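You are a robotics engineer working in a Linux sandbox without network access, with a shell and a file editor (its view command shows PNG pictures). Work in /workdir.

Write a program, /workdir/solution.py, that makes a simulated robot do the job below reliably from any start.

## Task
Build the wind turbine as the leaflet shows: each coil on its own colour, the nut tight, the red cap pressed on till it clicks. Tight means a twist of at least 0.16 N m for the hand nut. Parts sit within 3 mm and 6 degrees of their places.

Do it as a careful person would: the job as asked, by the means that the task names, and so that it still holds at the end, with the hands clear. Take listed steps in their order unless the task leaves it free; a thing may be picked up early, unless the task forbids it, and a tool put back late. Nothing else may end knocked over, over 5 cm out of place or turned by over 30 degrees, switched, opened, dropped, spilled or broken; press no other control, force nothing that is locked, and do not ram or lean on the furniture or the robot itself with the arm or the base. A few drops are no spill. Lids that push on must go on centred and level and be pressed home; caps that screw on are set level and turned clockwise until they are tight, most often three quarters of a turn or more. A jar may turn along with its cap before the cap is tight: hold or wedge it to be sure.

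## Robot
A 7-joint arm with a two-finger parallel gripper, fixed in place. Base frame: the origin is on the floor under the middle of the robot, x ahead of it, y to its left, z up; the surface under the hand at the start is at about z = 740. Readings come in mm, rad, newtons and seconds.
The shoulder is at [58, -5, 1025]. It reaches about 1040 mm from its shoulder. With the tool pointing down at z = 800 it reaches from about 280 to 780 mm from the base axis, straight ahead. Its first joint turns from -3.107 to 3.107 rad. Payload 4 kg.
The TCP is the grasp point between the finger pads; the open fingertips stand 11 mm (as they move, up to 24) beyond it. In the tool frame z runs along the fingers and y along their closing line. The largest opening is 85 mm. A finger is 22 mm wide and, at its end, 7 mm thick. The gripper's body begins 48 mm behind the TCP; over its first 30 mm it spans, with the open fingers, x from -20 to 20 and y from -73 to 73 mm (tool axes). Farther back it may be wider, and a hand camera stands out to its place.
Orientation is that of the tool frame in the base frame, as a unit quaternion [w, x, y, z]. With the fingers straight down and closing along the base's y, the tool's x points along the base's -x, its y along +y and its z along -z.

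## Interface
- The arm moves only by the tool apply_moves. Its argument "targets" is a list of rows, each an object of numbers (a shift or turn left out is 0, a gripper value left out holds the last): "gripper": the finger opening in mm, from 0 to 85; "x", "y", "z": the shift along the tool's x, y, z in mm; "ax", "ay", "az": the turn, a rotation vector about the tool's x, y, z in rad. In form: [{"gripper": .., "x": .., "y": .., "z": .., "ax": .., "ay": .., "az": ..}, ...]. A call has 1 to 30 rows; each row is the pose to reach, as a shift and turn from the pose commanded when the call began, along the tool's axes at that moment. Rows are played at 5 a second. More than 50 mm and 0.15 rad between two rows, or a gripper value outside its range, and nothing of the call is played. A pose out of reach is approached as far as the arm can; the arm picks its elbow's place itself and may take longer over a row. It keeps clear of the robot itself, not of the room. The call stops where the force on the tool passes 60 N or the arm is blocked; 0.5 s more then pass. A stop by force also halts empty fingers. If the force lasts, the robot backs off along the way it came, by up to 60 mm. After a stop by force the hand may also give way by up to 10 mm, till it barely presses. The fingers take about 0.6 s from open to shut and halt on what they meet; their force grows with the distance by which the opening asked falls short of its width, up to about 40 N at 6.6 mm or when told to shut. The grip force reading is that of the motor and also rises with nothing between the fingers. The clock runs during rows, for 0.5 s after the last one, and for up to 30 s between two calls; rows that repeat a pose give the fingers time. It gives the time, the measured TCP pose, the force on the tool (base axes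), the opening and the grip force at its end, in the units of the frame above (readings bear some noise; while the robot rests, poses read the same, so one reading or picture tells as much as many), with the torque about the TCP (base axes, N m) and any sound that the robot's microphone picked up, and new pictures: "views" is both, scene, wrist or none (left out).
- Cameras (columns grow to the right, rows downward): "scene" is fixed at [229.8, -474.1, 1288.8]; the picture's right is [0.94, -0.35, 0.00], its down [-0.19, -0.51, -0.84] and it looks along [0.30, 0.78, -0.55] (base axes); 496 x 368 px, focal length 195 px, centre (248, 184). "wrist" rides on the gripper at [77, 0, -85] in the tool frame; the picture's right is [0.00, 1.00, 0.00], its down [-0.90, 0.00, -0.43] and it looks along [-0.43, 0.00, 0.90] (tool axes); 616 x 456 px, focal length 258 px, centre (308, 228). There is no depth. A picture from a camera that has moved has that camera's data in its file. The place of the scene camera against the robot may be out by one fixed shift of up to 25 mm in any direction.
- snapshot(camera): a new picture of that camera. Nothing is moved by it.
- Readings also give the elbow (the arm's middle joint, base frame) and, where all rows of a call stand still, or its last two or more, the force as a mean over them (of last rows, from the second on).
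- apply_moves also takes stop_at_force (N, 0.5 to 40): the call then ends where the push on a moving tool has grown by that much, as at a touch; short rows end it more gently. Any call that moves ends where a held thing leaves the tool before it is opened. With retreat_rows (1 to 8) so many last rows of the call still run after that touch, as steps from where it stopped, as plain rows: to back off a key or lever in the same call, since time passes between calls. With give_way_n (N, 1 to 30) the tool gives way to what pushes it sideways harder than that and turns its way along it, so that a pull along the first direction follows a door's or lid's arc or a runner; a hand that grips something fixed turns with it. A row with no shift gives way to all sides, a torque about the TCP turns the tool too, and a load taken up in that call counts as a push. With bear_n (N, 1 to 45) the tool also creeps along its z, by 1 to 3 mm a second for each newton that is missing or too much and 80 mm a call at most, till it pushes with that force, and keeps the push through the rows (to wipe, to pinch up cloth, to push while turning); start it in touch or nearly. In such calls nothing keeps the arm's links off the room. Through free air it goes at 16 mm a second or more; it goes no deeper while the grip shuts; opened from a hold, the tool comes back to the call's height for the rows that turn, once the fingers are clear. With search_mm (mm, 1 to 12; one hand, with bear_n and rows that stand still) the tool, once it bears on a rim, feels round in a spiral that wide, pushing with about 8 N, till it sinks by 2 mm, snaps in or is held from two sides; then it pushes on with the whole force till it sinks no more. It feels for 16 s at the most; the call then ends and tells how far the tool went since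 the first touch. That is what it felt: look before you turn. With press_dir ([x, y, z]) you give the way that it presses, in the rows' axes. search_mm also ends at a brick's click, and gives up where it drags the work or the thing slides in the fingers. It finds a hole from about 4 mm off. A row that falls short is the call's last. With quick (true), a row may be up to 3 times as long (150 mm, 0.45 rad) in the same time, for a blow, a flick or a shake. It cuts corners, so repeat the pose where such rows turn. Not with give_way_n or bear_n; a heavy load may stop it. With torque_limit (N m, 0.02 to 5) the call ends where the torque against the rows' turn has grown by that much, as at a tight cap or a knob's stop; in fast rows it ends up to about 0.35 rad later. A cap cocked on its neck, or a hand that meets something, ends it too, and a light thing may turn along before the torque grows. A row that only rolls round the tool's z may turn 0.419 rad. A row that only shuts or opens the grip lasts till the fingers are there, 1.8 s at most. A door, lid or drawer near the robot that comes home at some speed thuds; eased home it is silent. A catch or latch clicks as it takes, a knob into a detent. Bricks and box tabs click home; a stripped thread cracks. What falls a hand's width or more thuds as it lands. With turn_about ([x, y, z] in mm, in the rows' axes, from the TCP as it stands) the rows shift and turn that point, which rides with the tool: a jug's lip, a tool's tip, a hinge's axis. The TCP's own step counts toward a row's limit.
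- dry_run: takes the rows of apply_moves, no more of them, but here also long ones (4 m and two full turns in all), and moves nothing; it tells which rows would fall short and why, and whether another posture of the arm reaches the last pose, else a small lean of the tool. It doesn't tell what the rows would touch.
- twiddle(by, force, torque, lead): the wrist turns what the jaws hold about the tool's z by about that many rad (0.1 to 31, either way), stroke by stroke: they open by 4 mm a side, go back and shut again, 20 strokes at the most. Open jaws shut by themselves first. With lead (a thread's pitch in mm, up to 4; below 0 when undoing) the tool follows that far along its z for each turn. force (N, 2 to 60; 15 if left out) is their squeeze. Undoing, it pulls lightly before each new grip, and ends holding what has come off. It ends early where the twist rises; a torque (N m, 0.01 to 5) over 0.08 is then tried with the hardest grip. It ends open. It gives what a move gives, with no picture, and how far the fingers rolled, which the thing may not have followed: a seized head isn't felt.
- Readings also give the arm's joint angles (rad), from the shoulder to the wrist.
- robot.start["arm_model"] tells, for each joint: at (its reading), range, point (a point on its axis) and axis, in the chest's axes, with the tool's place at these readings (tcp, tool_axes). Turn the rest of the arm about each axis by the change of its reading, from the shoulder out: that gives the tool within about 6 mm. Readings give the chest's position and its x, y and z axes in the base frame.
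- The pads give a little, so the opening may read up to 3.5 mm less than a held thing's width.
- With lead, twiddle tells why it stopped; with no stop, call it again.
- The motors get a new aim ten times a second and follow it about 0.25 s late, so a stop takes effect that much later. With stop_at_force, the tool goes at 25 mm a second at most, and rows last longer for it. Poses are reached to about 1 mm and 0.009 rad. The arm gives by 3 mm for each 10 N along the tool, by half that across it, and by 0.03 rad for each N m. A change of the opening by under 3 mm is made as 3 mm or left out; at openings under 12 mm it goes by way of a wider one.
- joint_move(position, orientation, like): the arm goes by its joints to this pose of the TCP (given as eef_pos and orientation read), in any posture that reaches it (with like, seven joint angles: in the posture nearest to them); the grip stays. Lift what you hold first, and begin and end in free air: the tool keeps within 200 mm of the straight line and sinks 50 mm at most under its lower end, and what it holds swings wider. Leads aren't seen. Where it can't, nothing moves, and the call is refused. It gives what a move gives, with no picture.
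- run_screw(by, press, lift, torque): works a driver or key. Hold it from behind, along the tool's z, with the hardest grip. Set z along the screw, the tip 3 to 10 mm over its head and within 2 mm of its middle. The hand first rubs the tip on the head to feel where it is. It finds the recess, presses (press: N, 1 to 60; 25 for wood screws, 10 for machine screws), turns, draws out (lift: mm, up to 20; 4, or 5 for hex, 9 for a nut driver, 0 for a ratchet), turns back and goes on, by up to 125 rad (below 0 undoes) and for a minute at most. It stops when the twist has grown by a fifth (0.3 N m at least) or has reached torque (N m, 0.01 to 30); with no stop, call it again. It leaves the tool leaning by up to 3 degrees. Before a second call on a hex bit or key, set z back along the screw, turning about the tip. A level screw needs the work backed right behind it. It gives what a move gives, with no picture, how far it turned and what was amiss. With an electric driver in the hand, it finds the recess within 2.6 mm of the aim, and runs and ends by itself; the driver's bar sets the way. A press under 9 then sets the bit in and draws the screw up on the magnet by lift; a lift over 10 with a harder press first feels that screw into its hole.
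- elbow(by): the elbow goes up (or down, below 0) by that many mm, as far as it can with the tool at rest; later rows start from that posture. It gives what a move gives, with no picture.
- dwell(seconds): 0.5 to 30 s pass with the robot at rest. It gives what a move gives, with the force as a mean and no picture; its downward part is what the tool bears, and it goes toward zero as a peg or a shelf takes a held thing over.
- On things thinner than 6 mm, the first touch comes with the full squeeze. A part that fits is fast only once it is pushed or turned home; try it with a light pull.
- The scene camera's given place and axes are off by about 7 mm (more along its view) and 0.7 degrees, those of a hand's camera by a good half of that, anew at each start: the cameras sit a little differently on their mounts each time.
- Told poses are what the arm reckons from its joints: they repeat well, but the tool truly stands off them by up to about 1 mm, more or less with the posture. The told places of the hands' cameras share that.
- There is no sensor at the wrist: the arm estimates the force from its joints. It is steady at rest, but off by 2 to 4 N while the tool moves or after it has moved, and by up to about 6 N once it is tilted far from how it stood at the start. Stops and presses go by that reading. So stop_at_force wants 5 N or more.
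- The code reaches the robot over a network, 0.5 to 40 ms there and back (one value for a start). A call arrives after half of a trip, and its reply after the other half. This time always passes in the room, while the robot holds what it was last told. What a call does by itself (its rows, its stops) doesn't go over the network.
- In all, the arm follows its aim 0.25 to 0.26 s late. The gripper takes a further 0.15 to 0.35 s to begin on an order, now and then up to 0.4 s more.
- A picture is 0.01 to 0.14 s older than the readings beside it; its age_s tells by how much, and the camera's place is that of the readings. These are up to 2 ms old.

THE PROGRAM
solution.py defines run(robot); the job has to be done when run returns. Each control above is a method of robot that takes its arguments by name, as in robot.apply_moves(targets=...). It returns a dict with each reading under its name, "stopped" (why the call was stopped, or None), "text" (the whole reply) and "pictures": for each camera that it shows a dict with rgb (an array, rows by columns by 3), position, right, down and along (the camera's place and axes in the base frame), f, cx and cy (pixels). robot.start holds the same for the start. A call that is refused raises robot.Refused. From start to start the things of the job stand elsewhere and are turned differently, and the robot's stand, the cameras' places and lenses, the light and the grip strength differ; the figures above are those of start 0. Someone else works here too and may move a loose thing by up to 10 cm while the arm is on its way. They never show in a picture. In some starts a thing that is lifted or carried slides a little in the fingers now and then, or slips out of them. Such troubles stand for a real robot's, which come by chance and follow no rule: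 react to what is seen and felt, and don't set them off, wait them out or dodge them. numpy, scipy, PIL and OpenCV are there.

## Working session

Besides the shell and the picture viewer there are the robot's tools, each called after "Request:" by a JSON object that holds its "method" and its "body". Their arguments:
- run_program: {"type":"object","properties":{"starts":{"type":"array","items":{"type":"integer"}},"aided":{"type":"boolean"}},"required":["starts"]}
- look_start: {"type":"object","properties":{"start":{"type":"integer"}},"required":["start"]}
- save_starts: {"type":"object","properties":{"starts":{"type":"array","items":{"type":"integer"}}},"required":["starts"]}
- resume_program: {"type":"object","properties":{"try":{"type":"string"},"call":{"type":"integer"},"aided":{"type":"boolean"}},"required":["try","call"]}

Start 0 reads:
clock: 0.0
eef_pos: [434.8, 149.3, 1039.2]
orientation: [0.0, 0.0, 1.0, 0.0]
ft_force: [0.0, 0.0, 0.0]
wrist_torque: [0.0, 0.0, 0.0]
grip_width: 85.1
grip_force: 0.0
joint angles: [-0.349, 0.419, -1.056, 1.578, 0.37, 1.363, 2.393]
elbow: [213.0, -65.0, 1411.0]
chest position: [0.0, -0.0, 1024.8]
chest axes: [[1.0, 0.0, 0.0], [0.0, 1.0, 0.0], [0.0, 0.0, 1.0]]
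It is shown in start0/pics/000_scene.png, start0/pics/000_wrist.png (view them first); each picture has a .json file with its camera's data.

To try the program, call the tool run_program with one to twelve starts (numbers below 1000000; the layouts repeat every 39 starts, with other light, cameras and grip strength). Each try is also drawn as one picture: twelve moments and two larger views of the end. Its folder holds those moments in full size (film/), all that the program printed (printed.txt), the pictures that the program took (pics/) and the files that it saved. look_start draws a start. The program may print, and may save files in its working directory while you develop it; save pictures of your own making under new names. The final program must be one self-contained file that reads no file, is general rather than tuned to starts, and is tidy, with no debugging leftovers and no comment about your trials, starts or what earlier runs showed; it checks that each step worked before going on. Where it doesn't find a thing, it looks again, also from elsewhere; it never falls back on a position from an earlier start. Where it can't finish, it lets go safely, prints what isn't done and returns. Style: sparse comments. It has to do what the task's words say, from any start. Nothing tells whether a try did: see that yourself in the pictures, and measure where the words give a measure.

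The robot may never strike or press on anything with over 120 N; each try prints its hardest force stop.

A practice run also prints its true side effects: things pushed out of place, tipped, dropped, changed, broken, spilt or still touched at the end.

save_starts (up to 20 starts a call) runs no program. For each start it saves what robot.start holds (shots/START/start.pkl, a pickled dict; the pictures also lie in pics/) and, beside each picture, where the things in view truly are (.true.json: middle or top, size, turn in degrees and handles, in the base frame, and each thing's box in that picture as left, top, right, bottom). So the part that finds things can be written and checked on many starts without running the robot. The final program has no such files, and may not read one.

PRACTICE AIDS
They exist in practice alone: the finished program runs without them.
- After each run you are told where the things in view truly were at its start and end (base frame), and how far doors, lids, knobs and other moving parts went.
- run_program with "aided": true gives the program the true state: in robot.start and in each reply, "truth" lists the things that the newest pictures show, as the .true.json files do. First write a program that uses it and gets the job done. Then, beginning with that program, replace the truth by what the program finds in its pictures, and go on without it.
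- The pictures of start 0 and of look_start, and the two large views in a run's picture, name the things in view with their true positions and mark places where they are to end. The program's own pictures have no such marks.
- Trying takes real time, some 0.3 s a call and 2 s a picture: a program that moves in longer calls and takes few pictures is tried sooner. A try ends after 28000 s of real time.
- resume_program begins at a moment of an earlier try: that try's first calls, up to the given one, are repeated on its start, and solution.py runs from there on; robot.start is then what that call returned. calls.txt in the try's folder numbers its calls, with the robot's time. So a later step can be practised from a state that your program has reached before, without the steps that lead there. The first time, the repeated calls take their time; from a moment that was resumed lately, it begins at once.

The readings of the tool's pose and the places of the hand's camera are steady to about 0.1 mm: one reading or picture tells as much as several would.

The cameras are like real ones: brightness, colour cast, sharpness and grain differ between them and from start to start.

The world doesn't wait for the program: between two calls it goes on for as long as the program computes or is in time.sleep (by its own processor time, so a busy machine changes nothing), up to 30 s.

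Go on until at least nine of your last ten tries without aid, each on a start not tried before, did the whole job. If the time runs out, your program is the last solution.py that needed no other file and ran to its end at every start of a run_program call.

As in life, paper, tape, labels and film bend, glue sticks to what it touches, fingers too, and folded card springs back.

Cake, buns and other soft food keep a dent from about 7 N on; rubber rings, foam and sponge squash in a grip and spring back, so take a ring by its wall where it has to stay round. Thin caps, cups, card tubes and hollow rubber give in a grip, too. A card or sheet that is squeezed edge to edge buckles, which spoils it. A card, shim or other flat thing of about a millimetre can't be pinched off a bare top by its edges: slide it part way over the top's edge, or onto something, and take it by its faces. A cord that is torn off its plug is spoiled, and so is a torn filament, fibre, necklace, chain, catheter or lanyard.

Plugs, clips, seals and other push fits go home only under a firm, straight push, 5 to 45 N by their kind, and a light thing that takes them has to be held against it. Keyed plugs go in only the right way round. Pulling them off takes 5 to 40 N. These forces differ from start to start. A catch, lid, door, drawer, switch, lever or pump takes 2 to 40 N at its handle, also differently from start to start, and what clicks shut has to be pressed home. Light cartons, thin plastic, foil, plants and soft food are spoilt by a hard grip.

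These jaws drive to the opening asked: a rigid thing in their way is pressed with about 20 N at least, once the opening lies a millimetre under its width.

```bash
cd /workdir; ls -laR . | head -50; cat start0/pics/*.json; nproc; python -V
```

```text
.:
total 16
drwxr-xr-x  4 agent agent 4096 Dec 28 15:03 .
drwxr-xr-x 22 root  root  4096 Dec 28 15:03 ..
drwxr-xr-x  2 agent agent 4096 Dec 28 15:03 pics
drwxr-xr-x  3 agent agent 4096 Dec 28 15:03 start0

./pics:
total 8
drwxr-xr-x 2 agent agent 4096 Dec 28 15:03 .
drwxr-xr-x 4 agent agent 4096 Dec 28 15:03 ..

./start0:
total 12
drwxr-xr-x 3 agent agent 4096 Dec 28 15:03 .
drwxr-xr-x 4 agent agent 4096 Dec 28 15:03 ..
drwxr-xr-x 2 agent agent 4096 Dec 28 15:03 pics

./start0/pics:
total 700
drwxr-xr-x 2 agent agent   4096 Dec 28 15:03 .
drwxr-xr-x 3 agent agent   4096 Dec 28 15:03 ..
-rw-r--r-- 1 agent agent    195 Jan  1  1970 000_scene.json
-rw-r--r-- 1 agent agent 309800 Jan  1  1970 000_scene.png
-rw-r--r-- 1 agent agent    193 Jan  1  1970 000_wrist.json
-rw-r--r-- 1 agent agent 386321 Jan  1  1970 000_wrist.png
{"position": [229.8, -474.1, 1288.8], "right": [0.9351, -0.3544, 0.0], "down": [-0.194, -0.512, -0.8368], "along": [0.2966, 0.7825, -0.5475], "f": 194.8, "cx": 248.0, "cy": 184.0, "age_s": 0.091}{"position": [358.5, 148.9, 1123.4], "right": [0.0007, 1.0, 0.0007], "down": [0.9027, -0.0009, 0.4303], "along": [0.4303, 0.0004, -0.9027], "f": 257.9, "cx": 308.0, "cy": 228.0, "age_s": 0.034}2
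Python 3.13.15
```

View /workdir/start0/pics/000_scene.png

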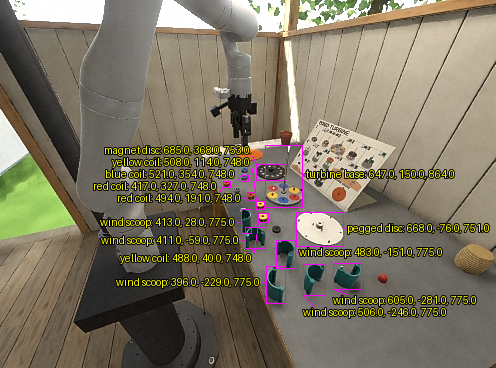

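View /workdir/start0/pics/000_wrist.png

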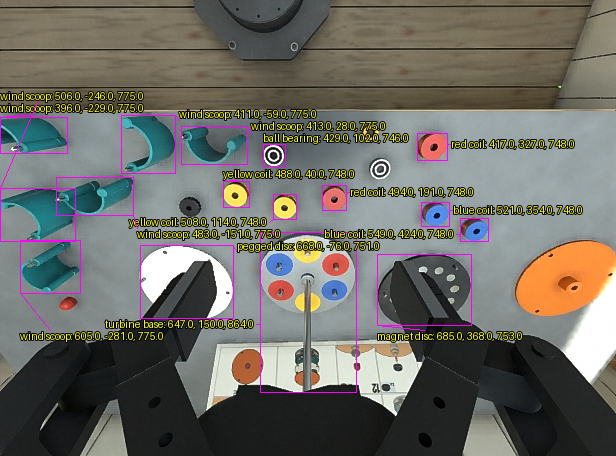

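Request:
{"method": "save_starts", "body": {"starts": [0,1,2,3,4,5,6,7,8,9,10,11,12,13,14,15,16,17,18,19]}}

```text
shots/0: start.pkl, pics/000_scene.true.json, pics/000_wrist.true.json
shots/1: start.pkl, pics/000_scene.true.json, pics/000_wrist.true.json
shots/2: start.pkl, pics/000_scene.true.json, pics/000_wrist.true.json
shots/3: start.pkl, pics/000_scene.true.json, pics/000_wrist.true.json
shots/4: start.pkl, pics/000_scene.true.json, pics/000_wrist.true.json
shots/5: start.pkl, pics/000_scene.true.json, pics/000_wrist.true.json
shots/6: start.pkl, pics/000_scene.true.json, pics/000_wrist.true.json
shots/7: start.pkl, pics/000_scene.true.json, pics/000_wrist.true.json
shots/8: start.pkl, pics/000_scene.true.json, pics/000_wrist.true.json
shots/9: start.pkl, pics/000_scene.true.json, pics/000_wrist.true.json
shots/10: start.pkl, pics/000_scene.true.json, pics/000_wrist.true.json
shots/11: start.pkl, pics/000_scene.true.json, pics/000_wrist.true.json
shots/12: start.pkl, pics/000_scene.true.json, pics/000_wrist.true.json
shots/13: start.pkl, pics/000_scene.true.json, pics/000_wrist.true.json
shots/14: start.pkl, pics/000_scene.true.json, pics/000_wrist.true.json
shots/15: start.pkl, pics/000_scene.true.json, pics/000_wrist.true.json
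shots/16: start.pkl, pics/000_scene.true.json, pics/000_wrist.true.json
shots/17: start.pkl, pics/000_scene.true.json, pics/000_wrist.true.json
shots/18: start.pkl, pics/000_scene.true.json, pics/000_wrist.true.json
shots/19: start.pkl, pics/000_scene.true.json, pics/000_wrist.true.json
```

```bash
cd /workdir; ls -R shots | head -30; cat shots/0/pics/*wrist*.true.json; echo;  cat shots/0/pics/*scene*.true.json
```

```text
shots:
0
1
10
11
12
13
14
15
16
17
18
19
2
3
4
5
6
7
8
9

shots/0:
pics
start.pkl

shots/0/pics:
000_scene.json
000_scene.png
000_scene.true.json
{"time_s": 0.0, "things": [{"name": "turbine base", "centre": [647.0, 150.0, 864.0], "size": [170.0, 184.0, 247.0], "yaw": -90.0, "tilt": 0, "foot_top_z": [740.0, 987.0], "box": [260, 232, 356, 392]}, {"name": "red coil", "centre": [494.0, 191.0, 748.0], "size": [36.0, 36.0, 16.0], "yaw": 74.0, "tilt": 0, "foot_top_z": [740.0, 756.0], "box": [322, 185, 346, 210]}, {"name": "yellow coil", "centre": [488.0, 40.0, 748.0], "size": [36.0, 36.0, 16.0], "yaw": 64.0, "tilt": 0, "foot_top_z": [740.0, 756.0], "box": [223, 181, 249, 207]}, {"name": "blue coil", "centre": [521.0, 354.0, 748.0], "size": [36.0, 36.0, 16.0], "yaw": -26.0, "tilt": 0, "foot_top_z": [740.0, 756.0], "box": [421, 202, 449, 226]}, {"name": "red coil", "centre": [417.0, 327.0, 748.0], "size": [36.0, 36.0, 16.0], "yaw": -100.0, "tilt": 0, "foot_top_z": [740.0, 756.0], "box": [417, 133, 447, 160]}, {"name": "yellow coil", "centre": [508.0, 114.0, 748.0], "size": [36.0, 36.0, 16.0], "yaw": -76.0, "tilt": 0, "foot_top_z": [740.0, 756.0], "box": [273, 194, 296, 219]}, {"name": "blue coil", "centre": [549.0, 424.0, 748.0], "size": [36.0, 36.0, 16.0], "yaw": 11.0, "tilt": 0, "foot_top_z": [740.0, 756.0], "box": [460, 218, 488, 241]}, {"name": "ball bearing",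 "centre": [429.0, 102.0, 746.0], "size": [30.0, 30.0, 12.0], "yaw": -163.0, "tilt": 0, "foot_top_z": [740.0, 752.0], "box": [263, 144, 285, 166]}, {"name": "magnet disc", "centre": [685.0, 368.0, 753.0], "size": [169.0, 169.0, 26.0], "yaw": -92.0, "tilt": 0, "foot_top_z": [740.0, 766.0], "box": [377, 254, 471, 325]}, {"name": "wind scoop", "centre": [413.0, 28.0, 775.0], "size": [67.0, 36.0, 70.0], "yaw": -102.0, "tilt": 0, "foot_top_z": [740.0, 810.0], "box": [181, 126, 247, 164]}, {"name": "wind scoop", "centre": [483.0, -151.0, 775.0], "size": [67.0, 36.0, 70.0], "yaw": -83.0, "tilt": 0, "foot_top_z": [740.0, 810.0], "box": [56, 177, 133, 215]}, {"name": "wind scoop", "centre": [396.0, -229.0, 775.0], "size": [67.0, 36.0, 70.0], "yaw": 82.0, "tilt": 0, "foot_top_z": [740.0, 810.0], "box": [0, 117, 67, 153]}, {"name": "wind scoop", "centre": [411.0, -59.0, 775.0], "size": [67.0, 36.0, 70.0], "yaw": -10.0, "tilt": 0, "foot_top_z": [740.0, 810.0], "box": [121, 115, 175, 173]}, {"name": "wind scoop", "centre": [605.0, -281.0, 775.0], "size": [67.0, 36.0, 70.0], "yaw": 173.0, "tilt": 0, "foot_top_z": [740.0, 810.0], "box": [20, 240, 80, 293]}, {"name": "wind scoop", "centre": [506.0, -246.0, 775.0], "size": [67.0, 36.0, 70.0], "yaw": 24.0, "tilt": 0, "foot_top_z": [740.0, 810.0], "box": [0, 188, 75, 241]}, {"name": "pegged disc", "centre": [668.0, -76.0, 751.0], "size": [169.0, 169.0, 23.0], "yaw": -43.0, "tilt": 0, "foot_top_z": [740.0, 763.0], "box": [140, 245, 233, 318]}]}
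{"time_s": 0.0, "things": [{"name": "turbine base", "centre": [647.0, 150.0, 864.0], "size": [170.0, 184.0, 247.0], "yaw": -90.0, "tilt": 0, "foot_top_z": [740.0, 987.0], "box": [265, 145, 302, 207]}, {"name": "red coil", "centre": [494.0, 191.0, 748.0], "size": [36.0, 36.0, 16.0], "yaw": 74.0, "tilt": 0, "foot_top_z": [740.0, 756.0], "box": [247, 192, 255, 200]}, {"name": "yellow coil", "centre": [488.0, 40.0, 748.0], "size": [36.0, 36.0, 16.0], "yaw": 64.0, "tilt": 0, "foot_top_z": [740.0, 756.0], "box": [258, 213, 268, 222]}, {"name": "blue coil", "centre": [521.0, 354.0, 748.0], "size": [36.0, 36.0, 16.0], "yaw": -26.0, "tilt": 0, "foot_top_z": [740.0, 756.0], "box": [241, 175, 248, 181]}, {"name": "red coil", "centre": [417.0, 327.0, 748.0], "size": [36.0, 36.0, 16.0], "yaw": -100.0, "tilt": 0, "foot_top_z": [740.0, 756.0], "box": [223, 181, 230, 187]}, {"name": "yellow coil", "centre": [508.0, 114.0, 748.0], "size": [36.0, 36.0, 16.0], "yaw": -76.0, "tilt": 0, "foot_top_z": [740.0, 756.0], "box": [256, 201, 264, 209]}, {"name": "blue coil", "centre": [549.0, 424.0, 748.0], "size": [36.0, 36.0, 16.0], "yaw": 11.0, "tilt": 0, "foot_top_z": [740.0, 756.0]}, {"name": "ball bearing", "centre": [429.0, 102.0, 746.0], "size": [30.0, 30.0, 12.0], "yaw": -163.0, "tilt": 0, "foot_top_z": [740.0, 752.0]}, {"name": "magnet disc", "centre": [685.0, 368.0, 753.0], "size": [169.0, 169.0, 26.0], "yaw": -92.0, "tilt": 0, "foot_top_z": [740.0, 766.0], "box": [256, 164, 285, 180]}, {"name": "wind scoop", "centre": [413.0, 28.0, 775.0], "size": [67.0, 36.0, 70.0], "yaw": -102.0, "tilt": 0, "foot_top_z": [740.0, 810.0], "box": [241, 209, 251, 233]}, {"name": "wind scoop", "centre": [483.0, -151.0, 775.0], "size": [67.0, 36.0, 70.0], "yaw": -83.0, "tilt": 0, "foot_top_z": [740.0, 810.0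], "box": [276, 240, 295, 268]}, {"name": "wind scoop", "centre": [396.0, -229.0, 775.0], "size": [67.0, 36.0, 70.0], "yaw": 82.0, "tilt": 0, "foot_top_z": [740.0, 810.0], "box": [266, 266, 285, 303]}, {"name": "wind scoop", "centre": [411.0, -59.0, 775.0], "size": [67.0, 36.0, 70.0], "yaw": -10.0, "tilt": 0, "foot_top_z": [740.0, 810.0], "box": [245, 227, 265, 248]}, {"name": "wind scoop", "centre": [605.0, -281.0, 775.0], "size": [67.0, 36.0, 70.0], "yaw": 173.0, "tilt": 0, "foot_top_z": [740.0, 810.0], "box": [333, 263, 361, 289]}, {"name": "wind scoop", "centre": [506.0, -246.0, 775.0], "size": [67.0, 36.0, 70.0], "yaw": 24.0, "tilt": 0, "foot_top_z": [740.0, 810.0], "box": [303, 264, 325, 295]}, {"name": "pegged disc", "centre": [668.0, -76.0, 751.0], "size": [169.0, 169.0, 23.0], "yaw": -43.0, "tilt": 0, "foot_top_z": [740.0, 763.0], "box": [296, 212, 343, 246]}]}
```

```bash
cd /workdir; python -c "
import pickle
d=pickle.load(open('shots/0/start.pkl','rb'))
for k,v in d.items():
    if k!='pictures': print(k,v)
for k,v in d['pictures'].items(): print(k,{a:(b if a!='rgb' else b.shape) for a,b in v.items()})
"
python - <<'E'
import json
for s in range(20):
    seen={}
    for c in ('wrist','scene'):
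        for t in json.load(open(f'/workdir/shots/{s}/pics/000_{c}.true.json'))['things']:
            seen[(t['name'],tuple(t['centre']))]=t
    print('---',s)
    for k,t in sorted(seen.items()):
        if 'coil' in k[0] or 'scoop' in k[0]: continue
        print(t['name'],t['centre'],t['size'],t['yaw'],t['foot_top_z'], {a:b for a,b in t.items() if a not in('name','centre','size','yaw','foot_top_z','box','tilt')})
E
```

```text
stopped None
text clock: 0.0
eef_pos: [434.8, 149.3, 1039.2]
orientation: [0.0, 0.0, 1.0, 0.0]
ft_force: [0.0, 0.0, 0.0]
wrist_torque: [0.0, 0.0, 0.0]
grip_width: 85.1
grip_force: 0.0
joint angles: [-0.349, 0.419, -1.056, 1.578, 0.37, 1.363, 2.393]
elbow: [213.0, -65.0, 1411.0]
chest position: [0.0, -0.0, 1024.8]
chest axes: [[1.0, 0.0, 0.0], [0.0, 1.0, 0.0], [0.0, 0.0, 1.0]]
clock 0.0
eef_pos [434.8, 149.3, 1039.2]
orientation [0.0, 0.0, 1.0, 0.0]
ft_force [0.0, 0.0, 0.0]
wrist_torque [0.0, 0.0, 0.0]
grip_width 85.1
grip_force 0.0
joint angles [-0.349, 0.419, -1.056, 1.578, 0.37, 1.363, 2.393]
elbow [213.0, -65.0, 1411.0]
chest position [0.0, -0.0, 1024.8]
chest axes [[1.0, 0.0, 0.0], [0.0, 1.0, 0.0], [0.0, 0.0, 1.0]]
arm_model {'at': [-0.34837, 0.41905, -1.0554, 1.57778, 0.36984, 1.36275, 2.39354], 'range': [[-3.05433, 3.05433], [-2.19911, 2.19911], [-3.05433, 3.05433], [0.03491, 2.53073], [-3.05433, 3.05433], [-2.04204, 2.04204], [-3.05433, 3.05433]], 'point': [[60.0, 0.0, -128.4], [58.2, -5.1, 0.0], [136.5, -40.3, 192.2], [213.2, -64.8, 386.6], [359.1, 78.5, 345.7], [435.0, 149.1, 323.8], [434.8, 149.2, 156.3]], 'axis': [[0.0, 0.0, 1.0], [0.3414, 0.9399, 0.0], [-0.3825, 0.1389, -0.9134], [-0.5788, 0.7346, 0.3541], [-0.7175, -0.6651, 0.207], [-0.6797, 0.7335, 0.0005], [0.0006, 0.0, 1.0]], 'slides': [False, False, False, False, False, False,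 False], 'tcp': [434.7, 149.2, 14.3], 'tool_axes': [[-1.0, 0.0006, 0.0006], [0.0006, 1.0, 0.0], [-0.0006, 0.0, -1.0]]}
scene {'position': array([ 229.8, -474.1, 1288.8]), 'right': array([ 0.9351, -0.3544,  0.    ]), 'down': array([-0.194 , -0.512 , -0.8368]), 'along': array([ 0.2966,  0.7825, -0.5475]), 'f': 194.8, 'cx': 248.0, 'cy': 184.0, 'age_s': 0.091, 'rgb': (368, 496, 3)}
wrist {'position': array([ 358.5,  148.9, 1123.4]), 'right': array([7.e-04, 1.e+00, 7.e-04]), 'down': array([ 9.027e-01, -9.000e-04,  4.303e-01]), 'along': array([ 4.303e-01,  4.000e-04, -9.027e-01]), 'f': 257.9, 'cx': 308.0, 'cy': 228.0, 'age_s': 0.034, 'rgb': (456, 616, 3)}
--- 0
ball bearing [429.0, 102.0, 746.0] [30.0, 30.0, 12.0] -163.0 [740.0, 752.0] {}
magnet disc [685.0, 368.0, 753.0] [169.0, 169.0, 26.0] -92.0 [740.0, 766.0] {}
pegged disc [668.0, -76.0, 751.0] [169.0, 169.0, 23.0] -43.0 [740.0, 763.0] {}
turbine base [647.0, 150.0, 864.0] [170.0, 184.0, 247.0] -90.0 [740.0, 987.0] {}
--- 1
ball bearing [422.0, 356.0, 746.0] [30.0, 30.0, 12.0] -174.0 [740.0, 752.0] {}
magnet disc [622.0, 417.0, 753.0] [169.0, 169.0, 26.0] -79.0 [740.0, 766.0] {}
pegged disc [626.0, -33.0, 751.0] [169.0, 169.0, 23.0] 47.0 [740.0, 763.0] {}
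turbine base [597.0, 200.0, 864.0] [170.0, 184.0, 247.0] -90.0 [740.0, 987.0] {}
--- 2
ball bearing [468.0, 209.0, 746.0] [30.0, 30.0, 12.0] -113.0 [740.0, 752.0] {}
magnet disc [692.0, 236.0, 753.0] [169.0, 169.0, 26.0] -79.0 [740.0, 766.0] {}
pegged disc [672.0, -251.0, 751.0] [169.0, 169.0, 23.0] -50.0 [740.0, 763.0] {}
turbine base [647.0, 0.0, 864.0] [170.0, 184.0, 247.0] -90.0 [740.0, 987.0] {}
--- 3
ball bearing [348.0, 118.0, 746.0] [30.0, 30.0, 12.0] 131.0 [740.0, 752.0] {}
magnet disc [605.0, 360.0, 753.0] [169.0, 169.0, 26.0] -73.0 [740.0, 766.0] {}
pegged disc [609.0, -93.0, 751.0] [169.0, 169.0, 23.0] -34.0 [740.0, 763.0] {}
turbine base [597.0, 150.0, 864.0] [170.0, 184.0, 247.0] -90.0 [740.0, 987.0] {}
--- 4
ball bearing [553.0, 198.0, 746.0] [30.0, 30.0, 12.0] -48.0 [740.0, 752.0] {}
magnet disc [742.0, 259.0, 753.0] [169.0, 169.0, 26.0] -73.0 [740.0, 766.0] {}
pegged disc [732.0, -158.0, 751.0] [169.0, 169.0, 23.0] 7.0 [740.0, 763.0] {}
turbine base [697.0, 50.0, 864.0] [170.0, 184.0, 247.0] -90.0 [740.0, 987.0] {}
--- 5
ball bearing [429.0, 293.0, 746.0] [30.0, 30.0, 12.0] -8.0 [740.0, 752.0] {}
magnet disc [693.0, 412.0, 753.0] [169.0, 169.0, 26.0] 177.0 [740.0, 766.0] {}
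pegged disc [729.0, -48.0, 751.0] [169.0, 169.0, 23.0] 176.0 [740.0, 763.0] {}
turbine base [672.0, 172.0, 864.0] [170.0, 184.0, 247.0] -85.0 [740.0, 987.0] {}
--- 6
ball bearing [811.0, 404.0, 746.0] [30.0, 30.0, 12.0] -139.0 [740.0, 752.0] {}
magnet disc [705.0, 260.0, 753.0] [169.0, 169.0, 26.0] -73.0 [740.0, 766.0] {}
pegged disc [697.0, -171.0, 751.0] [169.0, 169.0, 23.0] 180.0 [740.0, 763.0] {}
turbine base [727.0, 31.0, 864.0] [170.0, 184.0, 247.0] -92.0 [740.0, 987.0] {}
--- 7
ball bearing [365.0, 337.0, 746.0] [30.0, 30.0, 12.0] -2.0 [740.0, 752.0] {}
magnet disc [619.0, 318.0, 753.0] [169.0, 169.0, 26.0] -68.0 [740.0, 766.0] {}
pegged disc [610.0, -110.0, 751.0] [169.0, 169.0, 23.0] -50.0 [740.0, 763.0] {}
turbine base [597.0, 100.0, 864.0] [170.0, 184.0, 247.0] -90.0 [740.0, 987.0] {}
--- 8
ball bearing [550.0, 402.0, 746.0] [30.0, 30.0, 12.0] 0.0 [740.0, 752.0] {}
magnet disc [748.0, 421.0, 753.0] [169.0, 169.0, 26.0] -91.0 [740.0, 766.0] {}
pegged disc [725.0, -54.0, 751.0] [169.0, 169.0, 23.0] -49.0 [740.0, 763.0] {}
turbine base [725.0, 182.0, 864.0] [170.0, 184.0, 247.0] -180.0 [740.0, 987.0] {}
--- 9
ball bearing [471.0, 297.0, 746.0] [30.0, 30.0, 12.0] -100.0 [740.0, 752.0] {}
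magnet disc [659.0, 235.0, 753.0] [169.0, 169.0, 26.0] -72.0 [740.0, 766.0] {}
pegged disc [660.0, -225.0, 751.0] [169.0, 169.0, 23.0] -30.0 [740.0, 763.0] {}
turbine base [647.0, 0.0, 864.0] [170.0, 184.0, 247.0] -90.0 [740.0, 987.0] {}
--- 10
ball bearing [415.0, -7.0, 746.0] [30.0, 30.0, 12.0] -10.0 [740.0, 752.0] {}
magnet disc [569.0, 371.0, 753.0] [169.0, 169.0, 26.0] -60.0 [740.0, 766.0] {}
pegged disc [568.0, -95.0, 751.0] [169.0, 169.0, 23.0] -33.0 [740.0, 763.0] {}
turbine base [547.0, 150.0, 864.0] [170.0, 184.0, 247.0] -90.0 [740.0, 987.0] {}
--- 11
ball bearing [389.0, 366.0, 746.0] [30.0, 30.0, 12.0] -140.0 [740.0, 752.0] {}
magnet disc [581.0, 301.0, 753.0] [169.0, 169.0, 26.0] -89.0 [740.0, 766.0] {}
pegged disc [502.0, -140.0, 751.0] [169.0, 169.0, 23.0] 87.0 [740.0, 763.0] {}
turbine base [547.0, 100.0, 864.0] [170.0, 184.0, 247.0] -90.0 [740.0, 987.0] {}
--- 12
ball bearing [442.0, 379.0, 746.0] [30.0, 30.0, 12.0] 120.0 [740.0, 752.0] {}
magnet disc [633.0, 310.0, 753.0] [169.0, 169.0, 26.0] -75.0 [740.0, 766.0] {}
pegged disc [641.0, -114.0, 751.0] [169.0, 169.0, 23.0] -45.0 [740.0, 763.0] {}
turbine base [597.0, 100.0, 864.0] [170.0, 184.0, 247.0] -90.0 [740.0, 987.0] {}
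--- 13
ball bearing [774.0, 533.0, 746.0] [30.0, 30.0, 12.0] 140.0 [740.0, 752.0] {}
magnet disc [657.0, 362.0, 753.0] [169.0, 169.0, 26.0] -69.0 [740.0, 766.0] {}
pegged disc [660.0, -60.0, 751.0] [169.0, 169.0, 23.0] -50.0 [740.0, 763.0] {}
turbine base [647.0, 150.0, 864.0] [170.0, 184.0, 247.0] -90.0 [740.0, 987.0] {}
--- 14
ball bearing [427.0, 341.0, 746.0] [30.0, 30.0, 12.0] -161.0 [740.0, 752.0] {}
magnet disc [652.0, 326.0, 753.0] [169.0, 169.0, 26.0] -80.0 [740.0, 766.0] {}
pegged disc [663.0, -105.0, 751.0] [169.0, 169.0, 23.0] -8.0 [740.0, 763.0] {}
turbine base [647.0, 100.0, 864.0] [170.0, 184.0, 247.0] -90.0 [740.0, 987.0] {}
--- 15
ball bearing [443.0, 275.0, 746.0] [30.0, 30.0, 12.0] -174.0 [740.0, 752.0] {}
magnet disc [605.0, 410.0, 753.0] [169.0, 169.0, 26.0] -73.0 [740.0, 766.0] {}
pegged disc [628.0, -47.0, 751.0] [169.0, 169.0, 23.0] -43.0 [740.0, 763.0] {}
turbine base [597.0, 200.0, 864.0] [170.0, 184.0, 247.0] -90.0 [740.0, 987.0] {}
--- 16
ball bearing [306.0, 275.0, 746.0] [30.0, 30.0, 12.0] -102.0 [740.0, 752.0] {}
magnet disc [581.0, 396.0, 753.0] [169.0, 169.0, 26.0] -75.0 [740.0, 766.0] {}
pegged disc [600.0, -102.0, 751.0] [169.0, 169.0, 23.0] -48.0 [740.0, 763.0] {}
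turbine base [547.0, 150.0, 864.0] [170.0, 184.0, 247.0] -90.0 [740.0, 987.0] {}
--- 17
ball bearing [517.0, -64.0, 746.0] [30.0, 30.0, 12.0] 172.0 [740.0, 752.0] {}
magnet disc [663.0, 236.0, 753.0] [169.0, 169.0, 26.0] -80.0 [740.0, 766.0] {}
pegged disc [707.0, -233.0, 751.0] [169.0, 169.0, 23.0] -36.0 [740.0, 763.0] {}
turbine base [647.0, 0.0, 864.0] [170.0, 184.0, 247.0] -90.0 [740.0, 987.0] {}
--- 18
ball bearing [331.0, 349.0, 746.0] [30.0, 30.0, 12.0] -63.0 [740.0, 752.0] {}
magnet disc [571.0, 240.0, 753.0] [169.0, 169.0, 26.0] -89.0 [740.0, 766.0] {}
pegged disc [540.0, -248.0, 751.0] [169.0, 169.0, 23.0] -180.0 [740.0, 763.0] {}
turbine base [589.0, -17.0, 864.0] [170.0, 184.0, 247.0] -89.0 [740.0, 987.0] {}
--- 19
ball bearing [474.0, 438.0, 746.0] [30.0, 30.0, 12.0] 78.0 [740.0, 752.0] {}
magnet disc [654.0, 313.0, 753.0] [169.0, 169.0, 26.0] -76.0 [740.0, 766.0] {}
pegged disc [656.0, -130.0, 751.0] [169.0, 169.0, 23.0] -61.0 [740.0, 763.0] {}
turbine base [647.0, 100.0, 864.0] [170.0, 184.0, 247.0] -90.0 [740.0, 987.0] {}
```

```bash
cd /workdir; mkdir -p v; python - <<'E'
from PIL import Image
for c,(w,h) in (('wrist',(616,456)),('scene',(496,368))):
    M=Image.new('RGB',(w*3,h*3))
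    for i in range(9):
        im=Image.open(f'shots/{i}/pics/000_{c}.png'); print(im.size)
        M.paste(im,(i%3*w,i//3*h))
    M.save(f'v/m_{c}.png')
E
```

```text
(616, 456)
(616, 456)
(616, 456)
(616, 456)
(616, 456)
(616, 456)
(616, 456)
(616, 456)
(616, 456)
(496, 368)
(496, 368)
(496, 368)
(496, 368)
(496, 368)
(496, 368)
(496, 368)
(496, 368)
(496, 368)
```

View /workdir/v/m_wrist.png

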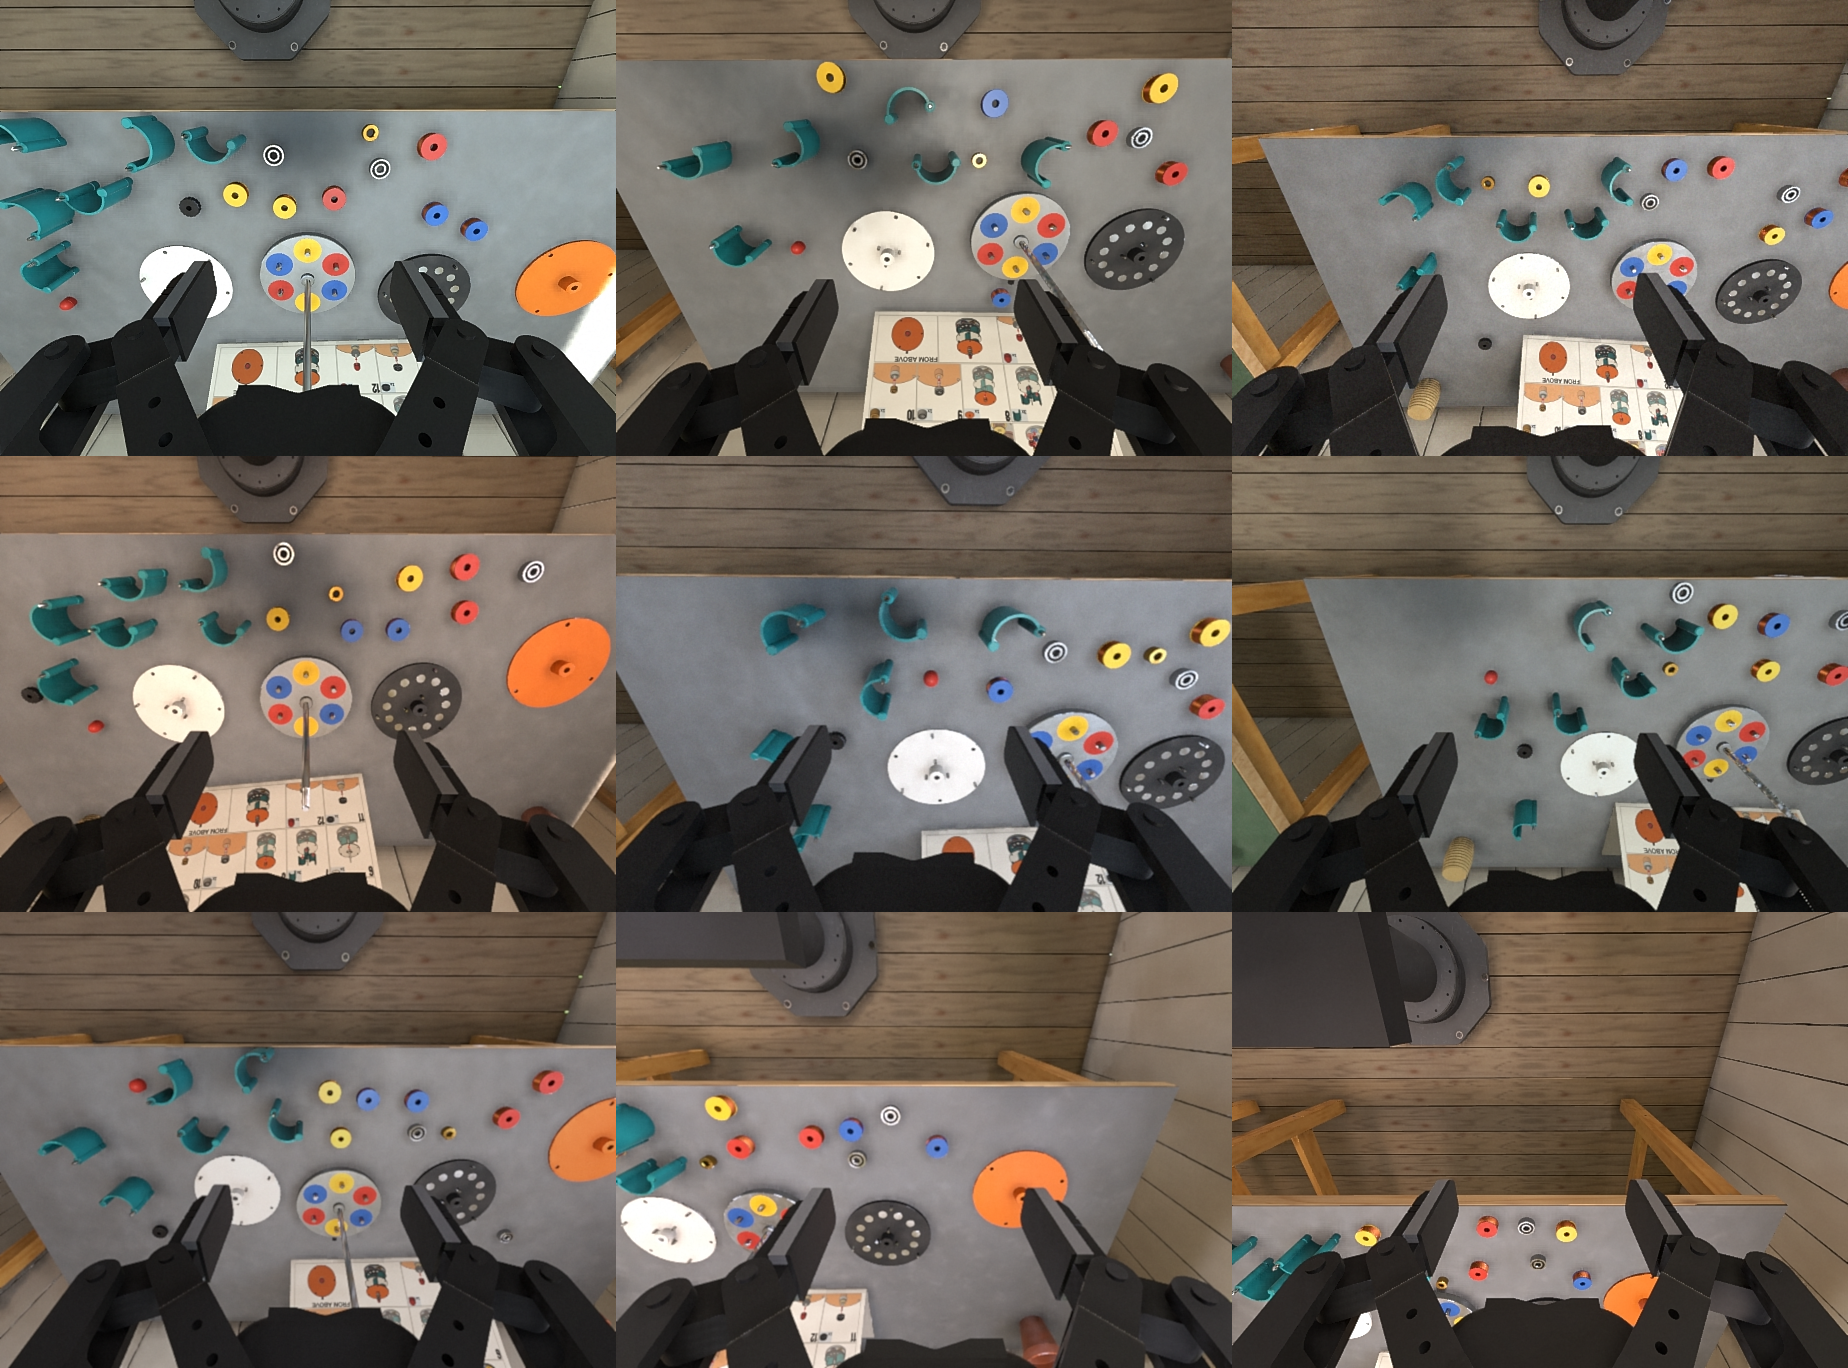

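View /workdir/v/m_scene.png

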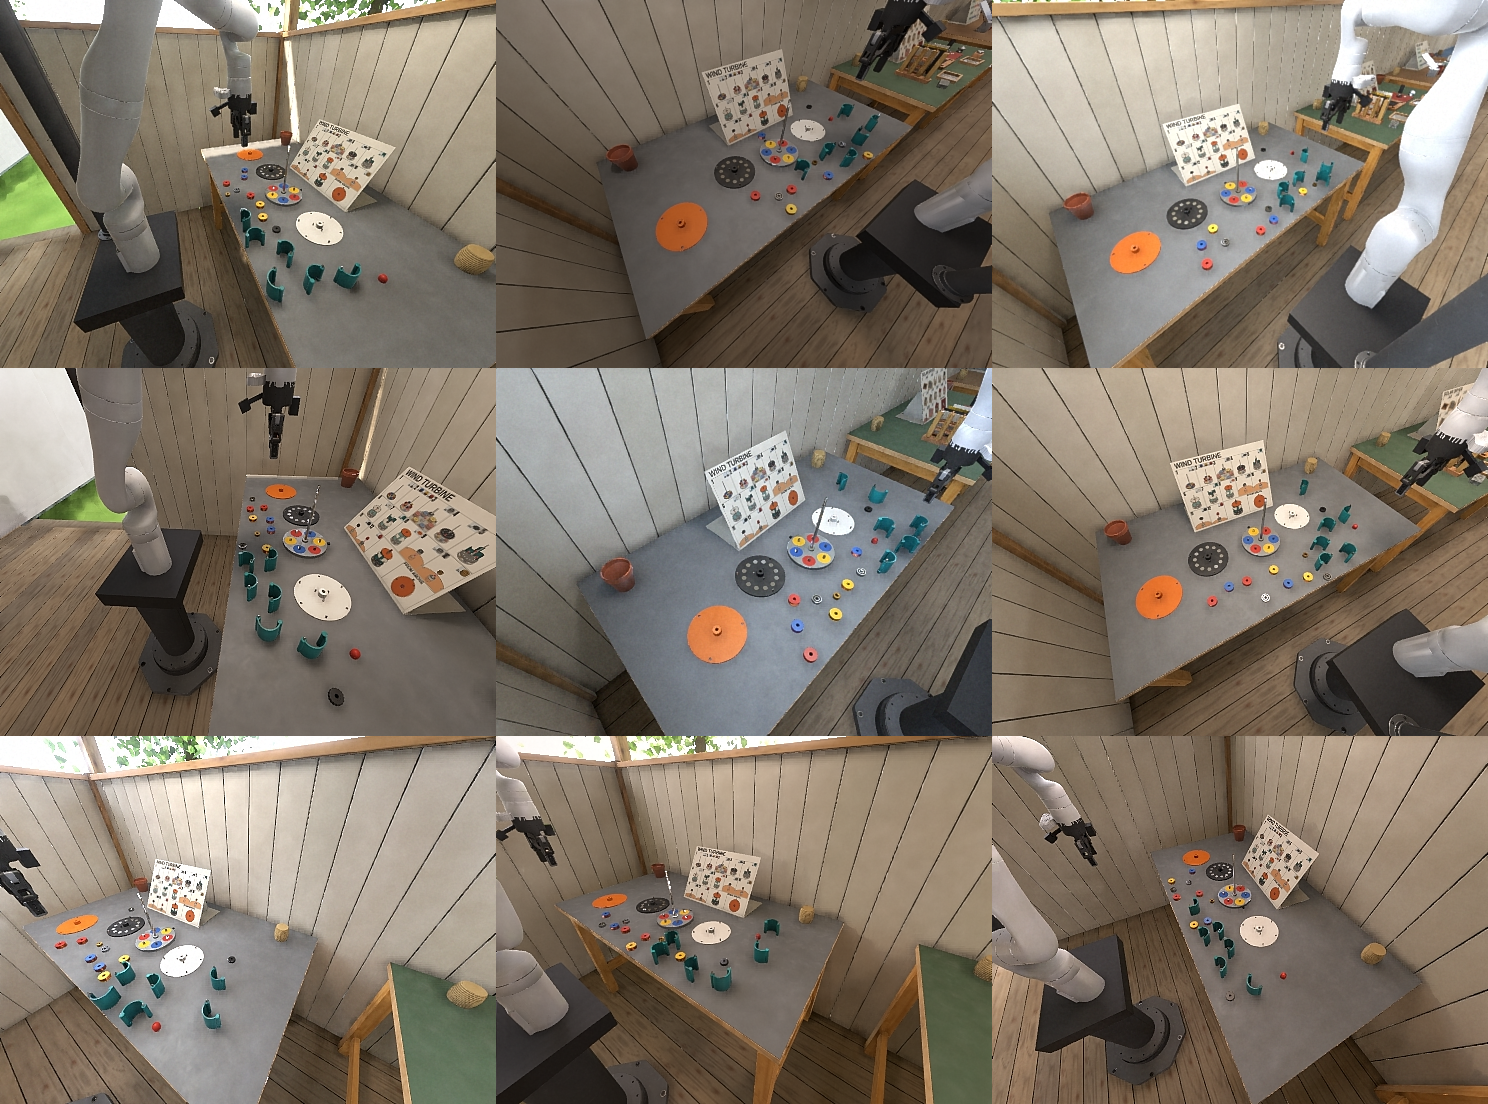

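Request:
{"method": "look_start", "body": {"start": 3}}

```text
clock: 0.0
eef_pos: [434.6, 149.2, 1089.1]
orientation: [0.0, 0.002, 1.0, 0.0]
ft_force: [0.0, 0.0, 0.0]
wrist_torque: [0.0, 0.0, 0.0]
grip_width: 85.1
grip_force: 0.0
joint angles: [-0.374, 0.407, -1.127, 1.445, 0.367, 1.517, 2.398]
elbow: [207.2, -67.0, 1413.0]
chest position: [0.1, -0.2, 1025.0]
chest axes: [[1.0, 0.0, 0.0], [0.0, 1.0, 0.0], [0.0, 0.0, 1.0]]
pictures: runs/002_start3/pics/000_scene.png, runs/002_start3/pics/000_wrist.png
```

```bash
cd /workdir; python - <<'E'
import pickle, numpy as np
for s in range(20):
    d=pickle.load(open(f'shots/{s}/start.pkl','rb'))
    w=d['pictures']['wrist']
    from scipy.spatial.transform import Rotation as R
    q=d['orientation']; M=R.from_quat([q[1],q[2],q[3],q[0]]).as_matrix()
    print(s,d['eef_pos'],d['orientation'],d['chest position'],np.round(M.T@(w['position']-d['eef_pos']),1),np.round(M.T@w['along'],3),w['f'],d['joint angles'])
d=pickle.load(open('shots/0/start.pkl','rb'))
def ray(c,u,v): 
    return c['along']+c['right']*(u-c['cx'])/c['f']+c['down']*(v-c['cy'])/c['f']
def onz(c,u,v,z):
    r=ray(c,u,v); return c['position']+r*(z-c['position'][2])/r[2]
w=d['pictures']['wrist']; s=d['pictures']['scene']
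print(onz(w,216,344,740),onz(w,405,340,740),onz(s,347,212,740),onz(s,296,173,740))
print(ray(s,395,150),ray(s,320,120))
E
```

```text
0 [434.8, 149.3, 1039.2] [0.0, 0.0, 1.0, 0.0] [0.0, -0.0, 1024.8] [ 76.3  -0.4 -84.2] [-0.43   0.     0.903] 257.9 [-0.349, 0.419, -1.056, 1.578, 0.37, 1.363, 2.393]
1 [458.7, 34.4, 1068.5] [0.0, 0.001, 1.0, 0.0] [0.0, -0.1, 1024.6] [ 77.1   0.3 -84.2] [-0.431 -0.     0.902] 257.9 [-0.764, 0.719, -1.639, 1.51, 0.721, 1.662, 2.323]
2 [398.7, -229.0, 1096.5] [0.001, 0.0, 1.0, 0.0] [-0.2, -0.2, 1024.8] [ 76.5  -0.8 -84.3] [-0.429  0.002  0.903] 257.9 [-0.195, 0.239, 0.532, 1.447, -0.122, 1.487, -2.416]
3 [434.6, 149.2, 1089.1] [0.0, 0.002, 1.0, 0.0] [0.1, -0.2, 1025.0] [ 76.4  -0.3 -84.3] [-0.43  -0.     0.903] 257.9 [-0.374, 0.407, -1.127, 1.445, 0.367, 1.517, 2.398]
4 [480.4, -185.4, 998.8] [0.0, 0.0, 1.0, 0.0] [0.1, -0.2, 1024.7] [ 77.5   0.1 -84.4] [-0.43  -0.001  0.903] 257.9 [0.023, 0.442, 0.663, 1.529, -0.279, 1.269, -2.464]
5 [426.1, -172.6, 1065.5] [0.0, 0.0, 1.0, 0.0] [-0.1, 0.0, 1024.7] [ 76.3   0.5 -84.4] [-0.43   0.002  0.903] 257.9 [-0.068, 0.237, 0.487, 1.545, -0.113, 1.388, -2.578]
6 [459.3, -26.8, 1072.2] [0.001, 0.0, 1.0, 0.0] [0.1, 0.1, 1024.8] [ 75.4   0.2 -83.4] [-0.429  0.     0.903] 257.9 [2.155, -0.768, 1.377, 1.555, 0.759, 1.714, 2.428]
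7 [302.6, 388.9, 1046.4] [0.0, 0.0, 1.0, 0.001] [0.0, -0.0, 1024.8] [ 76.7  -0.4 -84.7] [-0.431 -0.     0.902] 257.9 [1.012, 0.365, 0.003, 1.405, -0.002, 1.372, 2.135]
8 [209.8, 409.1, 995.3] [-0.001, 0.0, 1.0, 0.0] [-0.0, -0.1, 1024.7] [ 75.7  -0.5 -82.2] [-0.432 -0.     0.902] 257.9 [1.192, 0.349, -0.033, 1.597, 0.01, 1.196, 1.915]
9 [435.9, 296.7, 1090.1] [0.0, 0.0, 1.0, 0.001] [0.1, -0.0, 1024.7] [ 76.5   0.4 -84.8] [-0.431 -0.001  0.902] 257.9 [0.623, 0.403, -0.068, 1.206, 0.026, 1.531, 2.454]
10 [521.5, -151.7, 995.3] [0.0, 0.0, 1.0, 0.0] [0.0, -0.0, 1024.8] [ 76.8   0.5 -84.3] [-0.428 -0.     0.904] 257.9 [0.115, 0.515, 0.703, 1.442, -0.335, 1.307, -2.529]
11 [463.7, -14.5, 1012.4] [0.0, 0.0, 1.0, 0.0] [0.1, 0.1, 1024.8] [ 76.5  -0.7 -84.2] [-0.43  -0.002  0.903] 257.9 [0.895, 0.677, 1.606, 1.693, -0.679, 1.497, -2.361]
12 [316.9, 312.4, 1030.9] [0.0, 0.0, 1.0, 0.0] [-0.1, -0.1, 1024.7] [ 76.4   0.4 -84.6] [-0.43   0.001  0.903] 257.9 [0.791, 0.253, -0.113, 1.616, 0.03, 1.274, 2.231]
13 [492.8, 57.7, 1059.6] [0.0, 0.0, 1.0, 0.0] [-0.1, 0.0, 1024.8] [ 77.3  -0.1 -84.4] [-0.43   0.     0.903] 257.9 [-0.536, 0.511, -1.094, 1.419, 0.452, 1.482, 2.595]
14 [446.3, 125.9, 1080.6] [0.001, -0.001, 1.0, 0.001] [-0.0, -0.0, 1024.9] [ 77.   -0.3 -84.6] [-0.429  0.     0.903] 257.9 [-0.421, 0.407, -1.094, 1.463, 0.361, 1.487, 2.475]
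15 [263.3, 377.0, 1095.3] [0.0, 0.0, 1.0, 0.001] [0.1, -0.1, 1024.8] [ 76.9   0.8 -84.5] [-0.431 -0.001  0.903] 257.9 [1.112, 0.276, 0.056, 1.375, -0.016, 1.491, 2.084]
16 [471.0, 269.7, 1016.3] [-0.001, -0.001, 1.0, 0.0] [-0.2, 0.0, 1024.7] [ 76.6   0.7 -84.4] [-0.432 -0.001  0.902] 257.9 [0.407, 0.48, -0.278, 1.346, 0.129, 1.335, 2.459]
17 [420.2, -337.7, 1071.2] [0.0, 0.0, 1.0, 0.0] [-0.1, -0.0, 1024.8] [ 77.3   0.3 -84.3] [-0.43   0.001  0.903] 257.9 [-0.557, 0.447, 0.337, 1.215, -0.143, 1.501, -2.271]
18 [456.7, -274.8, 1027.0] [0.0, -0.001, 1.0, -0.001] [0.0, 0.2, 1024.6] [ 77.2  -0.4 -84.3] [-0.428 -0.     0.904] 257.9 [-0.326, 0.445, 0.445, 1.379, -0.19, 1.36, -2.368]
19 [538.0, -77.1, 1018.5] [0.0, 0.0, 1.0, -0.001] [0.1, -0.0, 1024.8] [ 76.5  -0.6 -84.4] [-0.431  0.001  0.902] 257.9 [0.309, 0.506, 0.773, 1.4, -0.351, 1.377, -2.674]
[810.35703124 -43.89656809 740.        ] [799.23988135 350.42666874 740.        ] [841.19556857 -39.52065536 740.        ] [819.98338178 320.26282907 740.        ]
[ 1.03610565  0.60442608 -0.40144661] [ 0.70595934  0.81972382 -0.27257598]
```

View /workdir/runs/002_start3/pics/000_wrist.png

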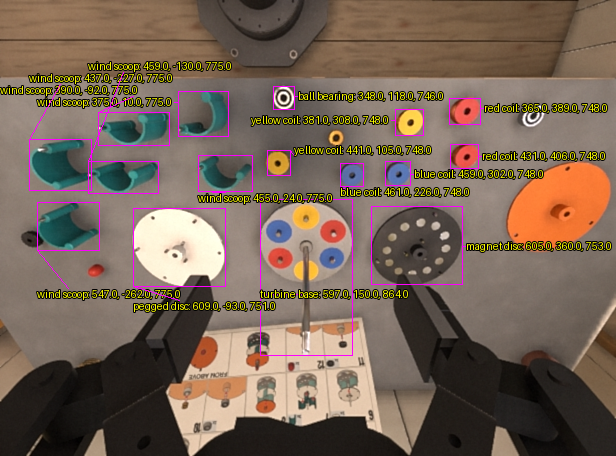

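```bash
cd /workdir; ls; ls runs
```

```text
pics
runs
shots
start0
v
002_start3
```

```bash
cd /workdir; cat > base0.py <<'E'
import numpy as np, pickle
from scipy.spatial.transform import Rotation as Rot
DOWN=np.array([[-1.,0,0],[0,1,0],[0,0,-1]])
def rz(a): return Rot.from_rotvec([0,0,a]).as_matrix()
def ry(a): return Rot.from_rotvec([0,a,0]).as_matrix()
def qmat(q): return Rot.from_quat([q[1],q[2],q[3],q[0]]).as_matrix()
CAM=np.array([77.,0,-85])
class Arm:
    def __init__(s,robot):
        s.r=robot; s.last=robot.start
        s.p=np.array(s.last['eef_pos'],float); s.R=qmat(s.last['orientation']); s.log=[]
    def go(s,p,R=None,grip=None,step=40,views='none',hold=0,**kw):
        p=np.array(p,float); R=s.R if R is None else R
        d=s.R.T@(p-s.p); rv=Rot.from_matrix(s.R.T@R).as_rotvec()
        n=int(max(1,np.ceil(np.linalg.norm(d)/step),np.ceil(np.linalg.norm(rv)/0.14)))
        rows=[]
        for i in list(range(1,n+1))+[n]*hold:
            t=i/n; r=dict(zip(('x','y','z','ax','ay','az'),map(float,np.r_[d*t,rv*t])))
            if grip is not None: r['gripper']=grip
            rows.append(r)
        s.last=s.r.apply_moves(targets=rows,views=views,**kw)
        s.p,s.R=p,R
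        s.log.append(s.last)
        print(np.round(p,1),s.last['eef_pos'],s.last['orientation'],s.last['ft_force'],s.last['stopped'],s.last['joint angles'])
        return s.last
    def cam(s,c,R,**kw): return s.go(np.array(c)-R@CAM,R,views='wrist',hold=1,**kw)
    def save(s): pickle.dump(s.log,open('log.pkl','wb'))
E
cat base0.py > solution.py; cat >> solution.py <<'E'
def run(robot):
    a=Arm(robot)
    R=ry(-np.radians(40))@DOWN
    a.go([500,150,1150],DOWN)
    a.cam([700,150,1100],R)
    for y in (280,150,20):
        a.cam([790,y,1020],R)
    for y in (20,):
        a.cam([745,y,945],R)
        a.cam([710,y,890],R)
    a.cam([760,20,945],R)
    a.cam([760,150,945],R)
    a.cam([760,280,945],R)
    a.cam([710,280,890],R)
    a.cam([700,280,1100],R)
    print(a.last['text'])
    a.save()
E
```

```text
(no output)
```

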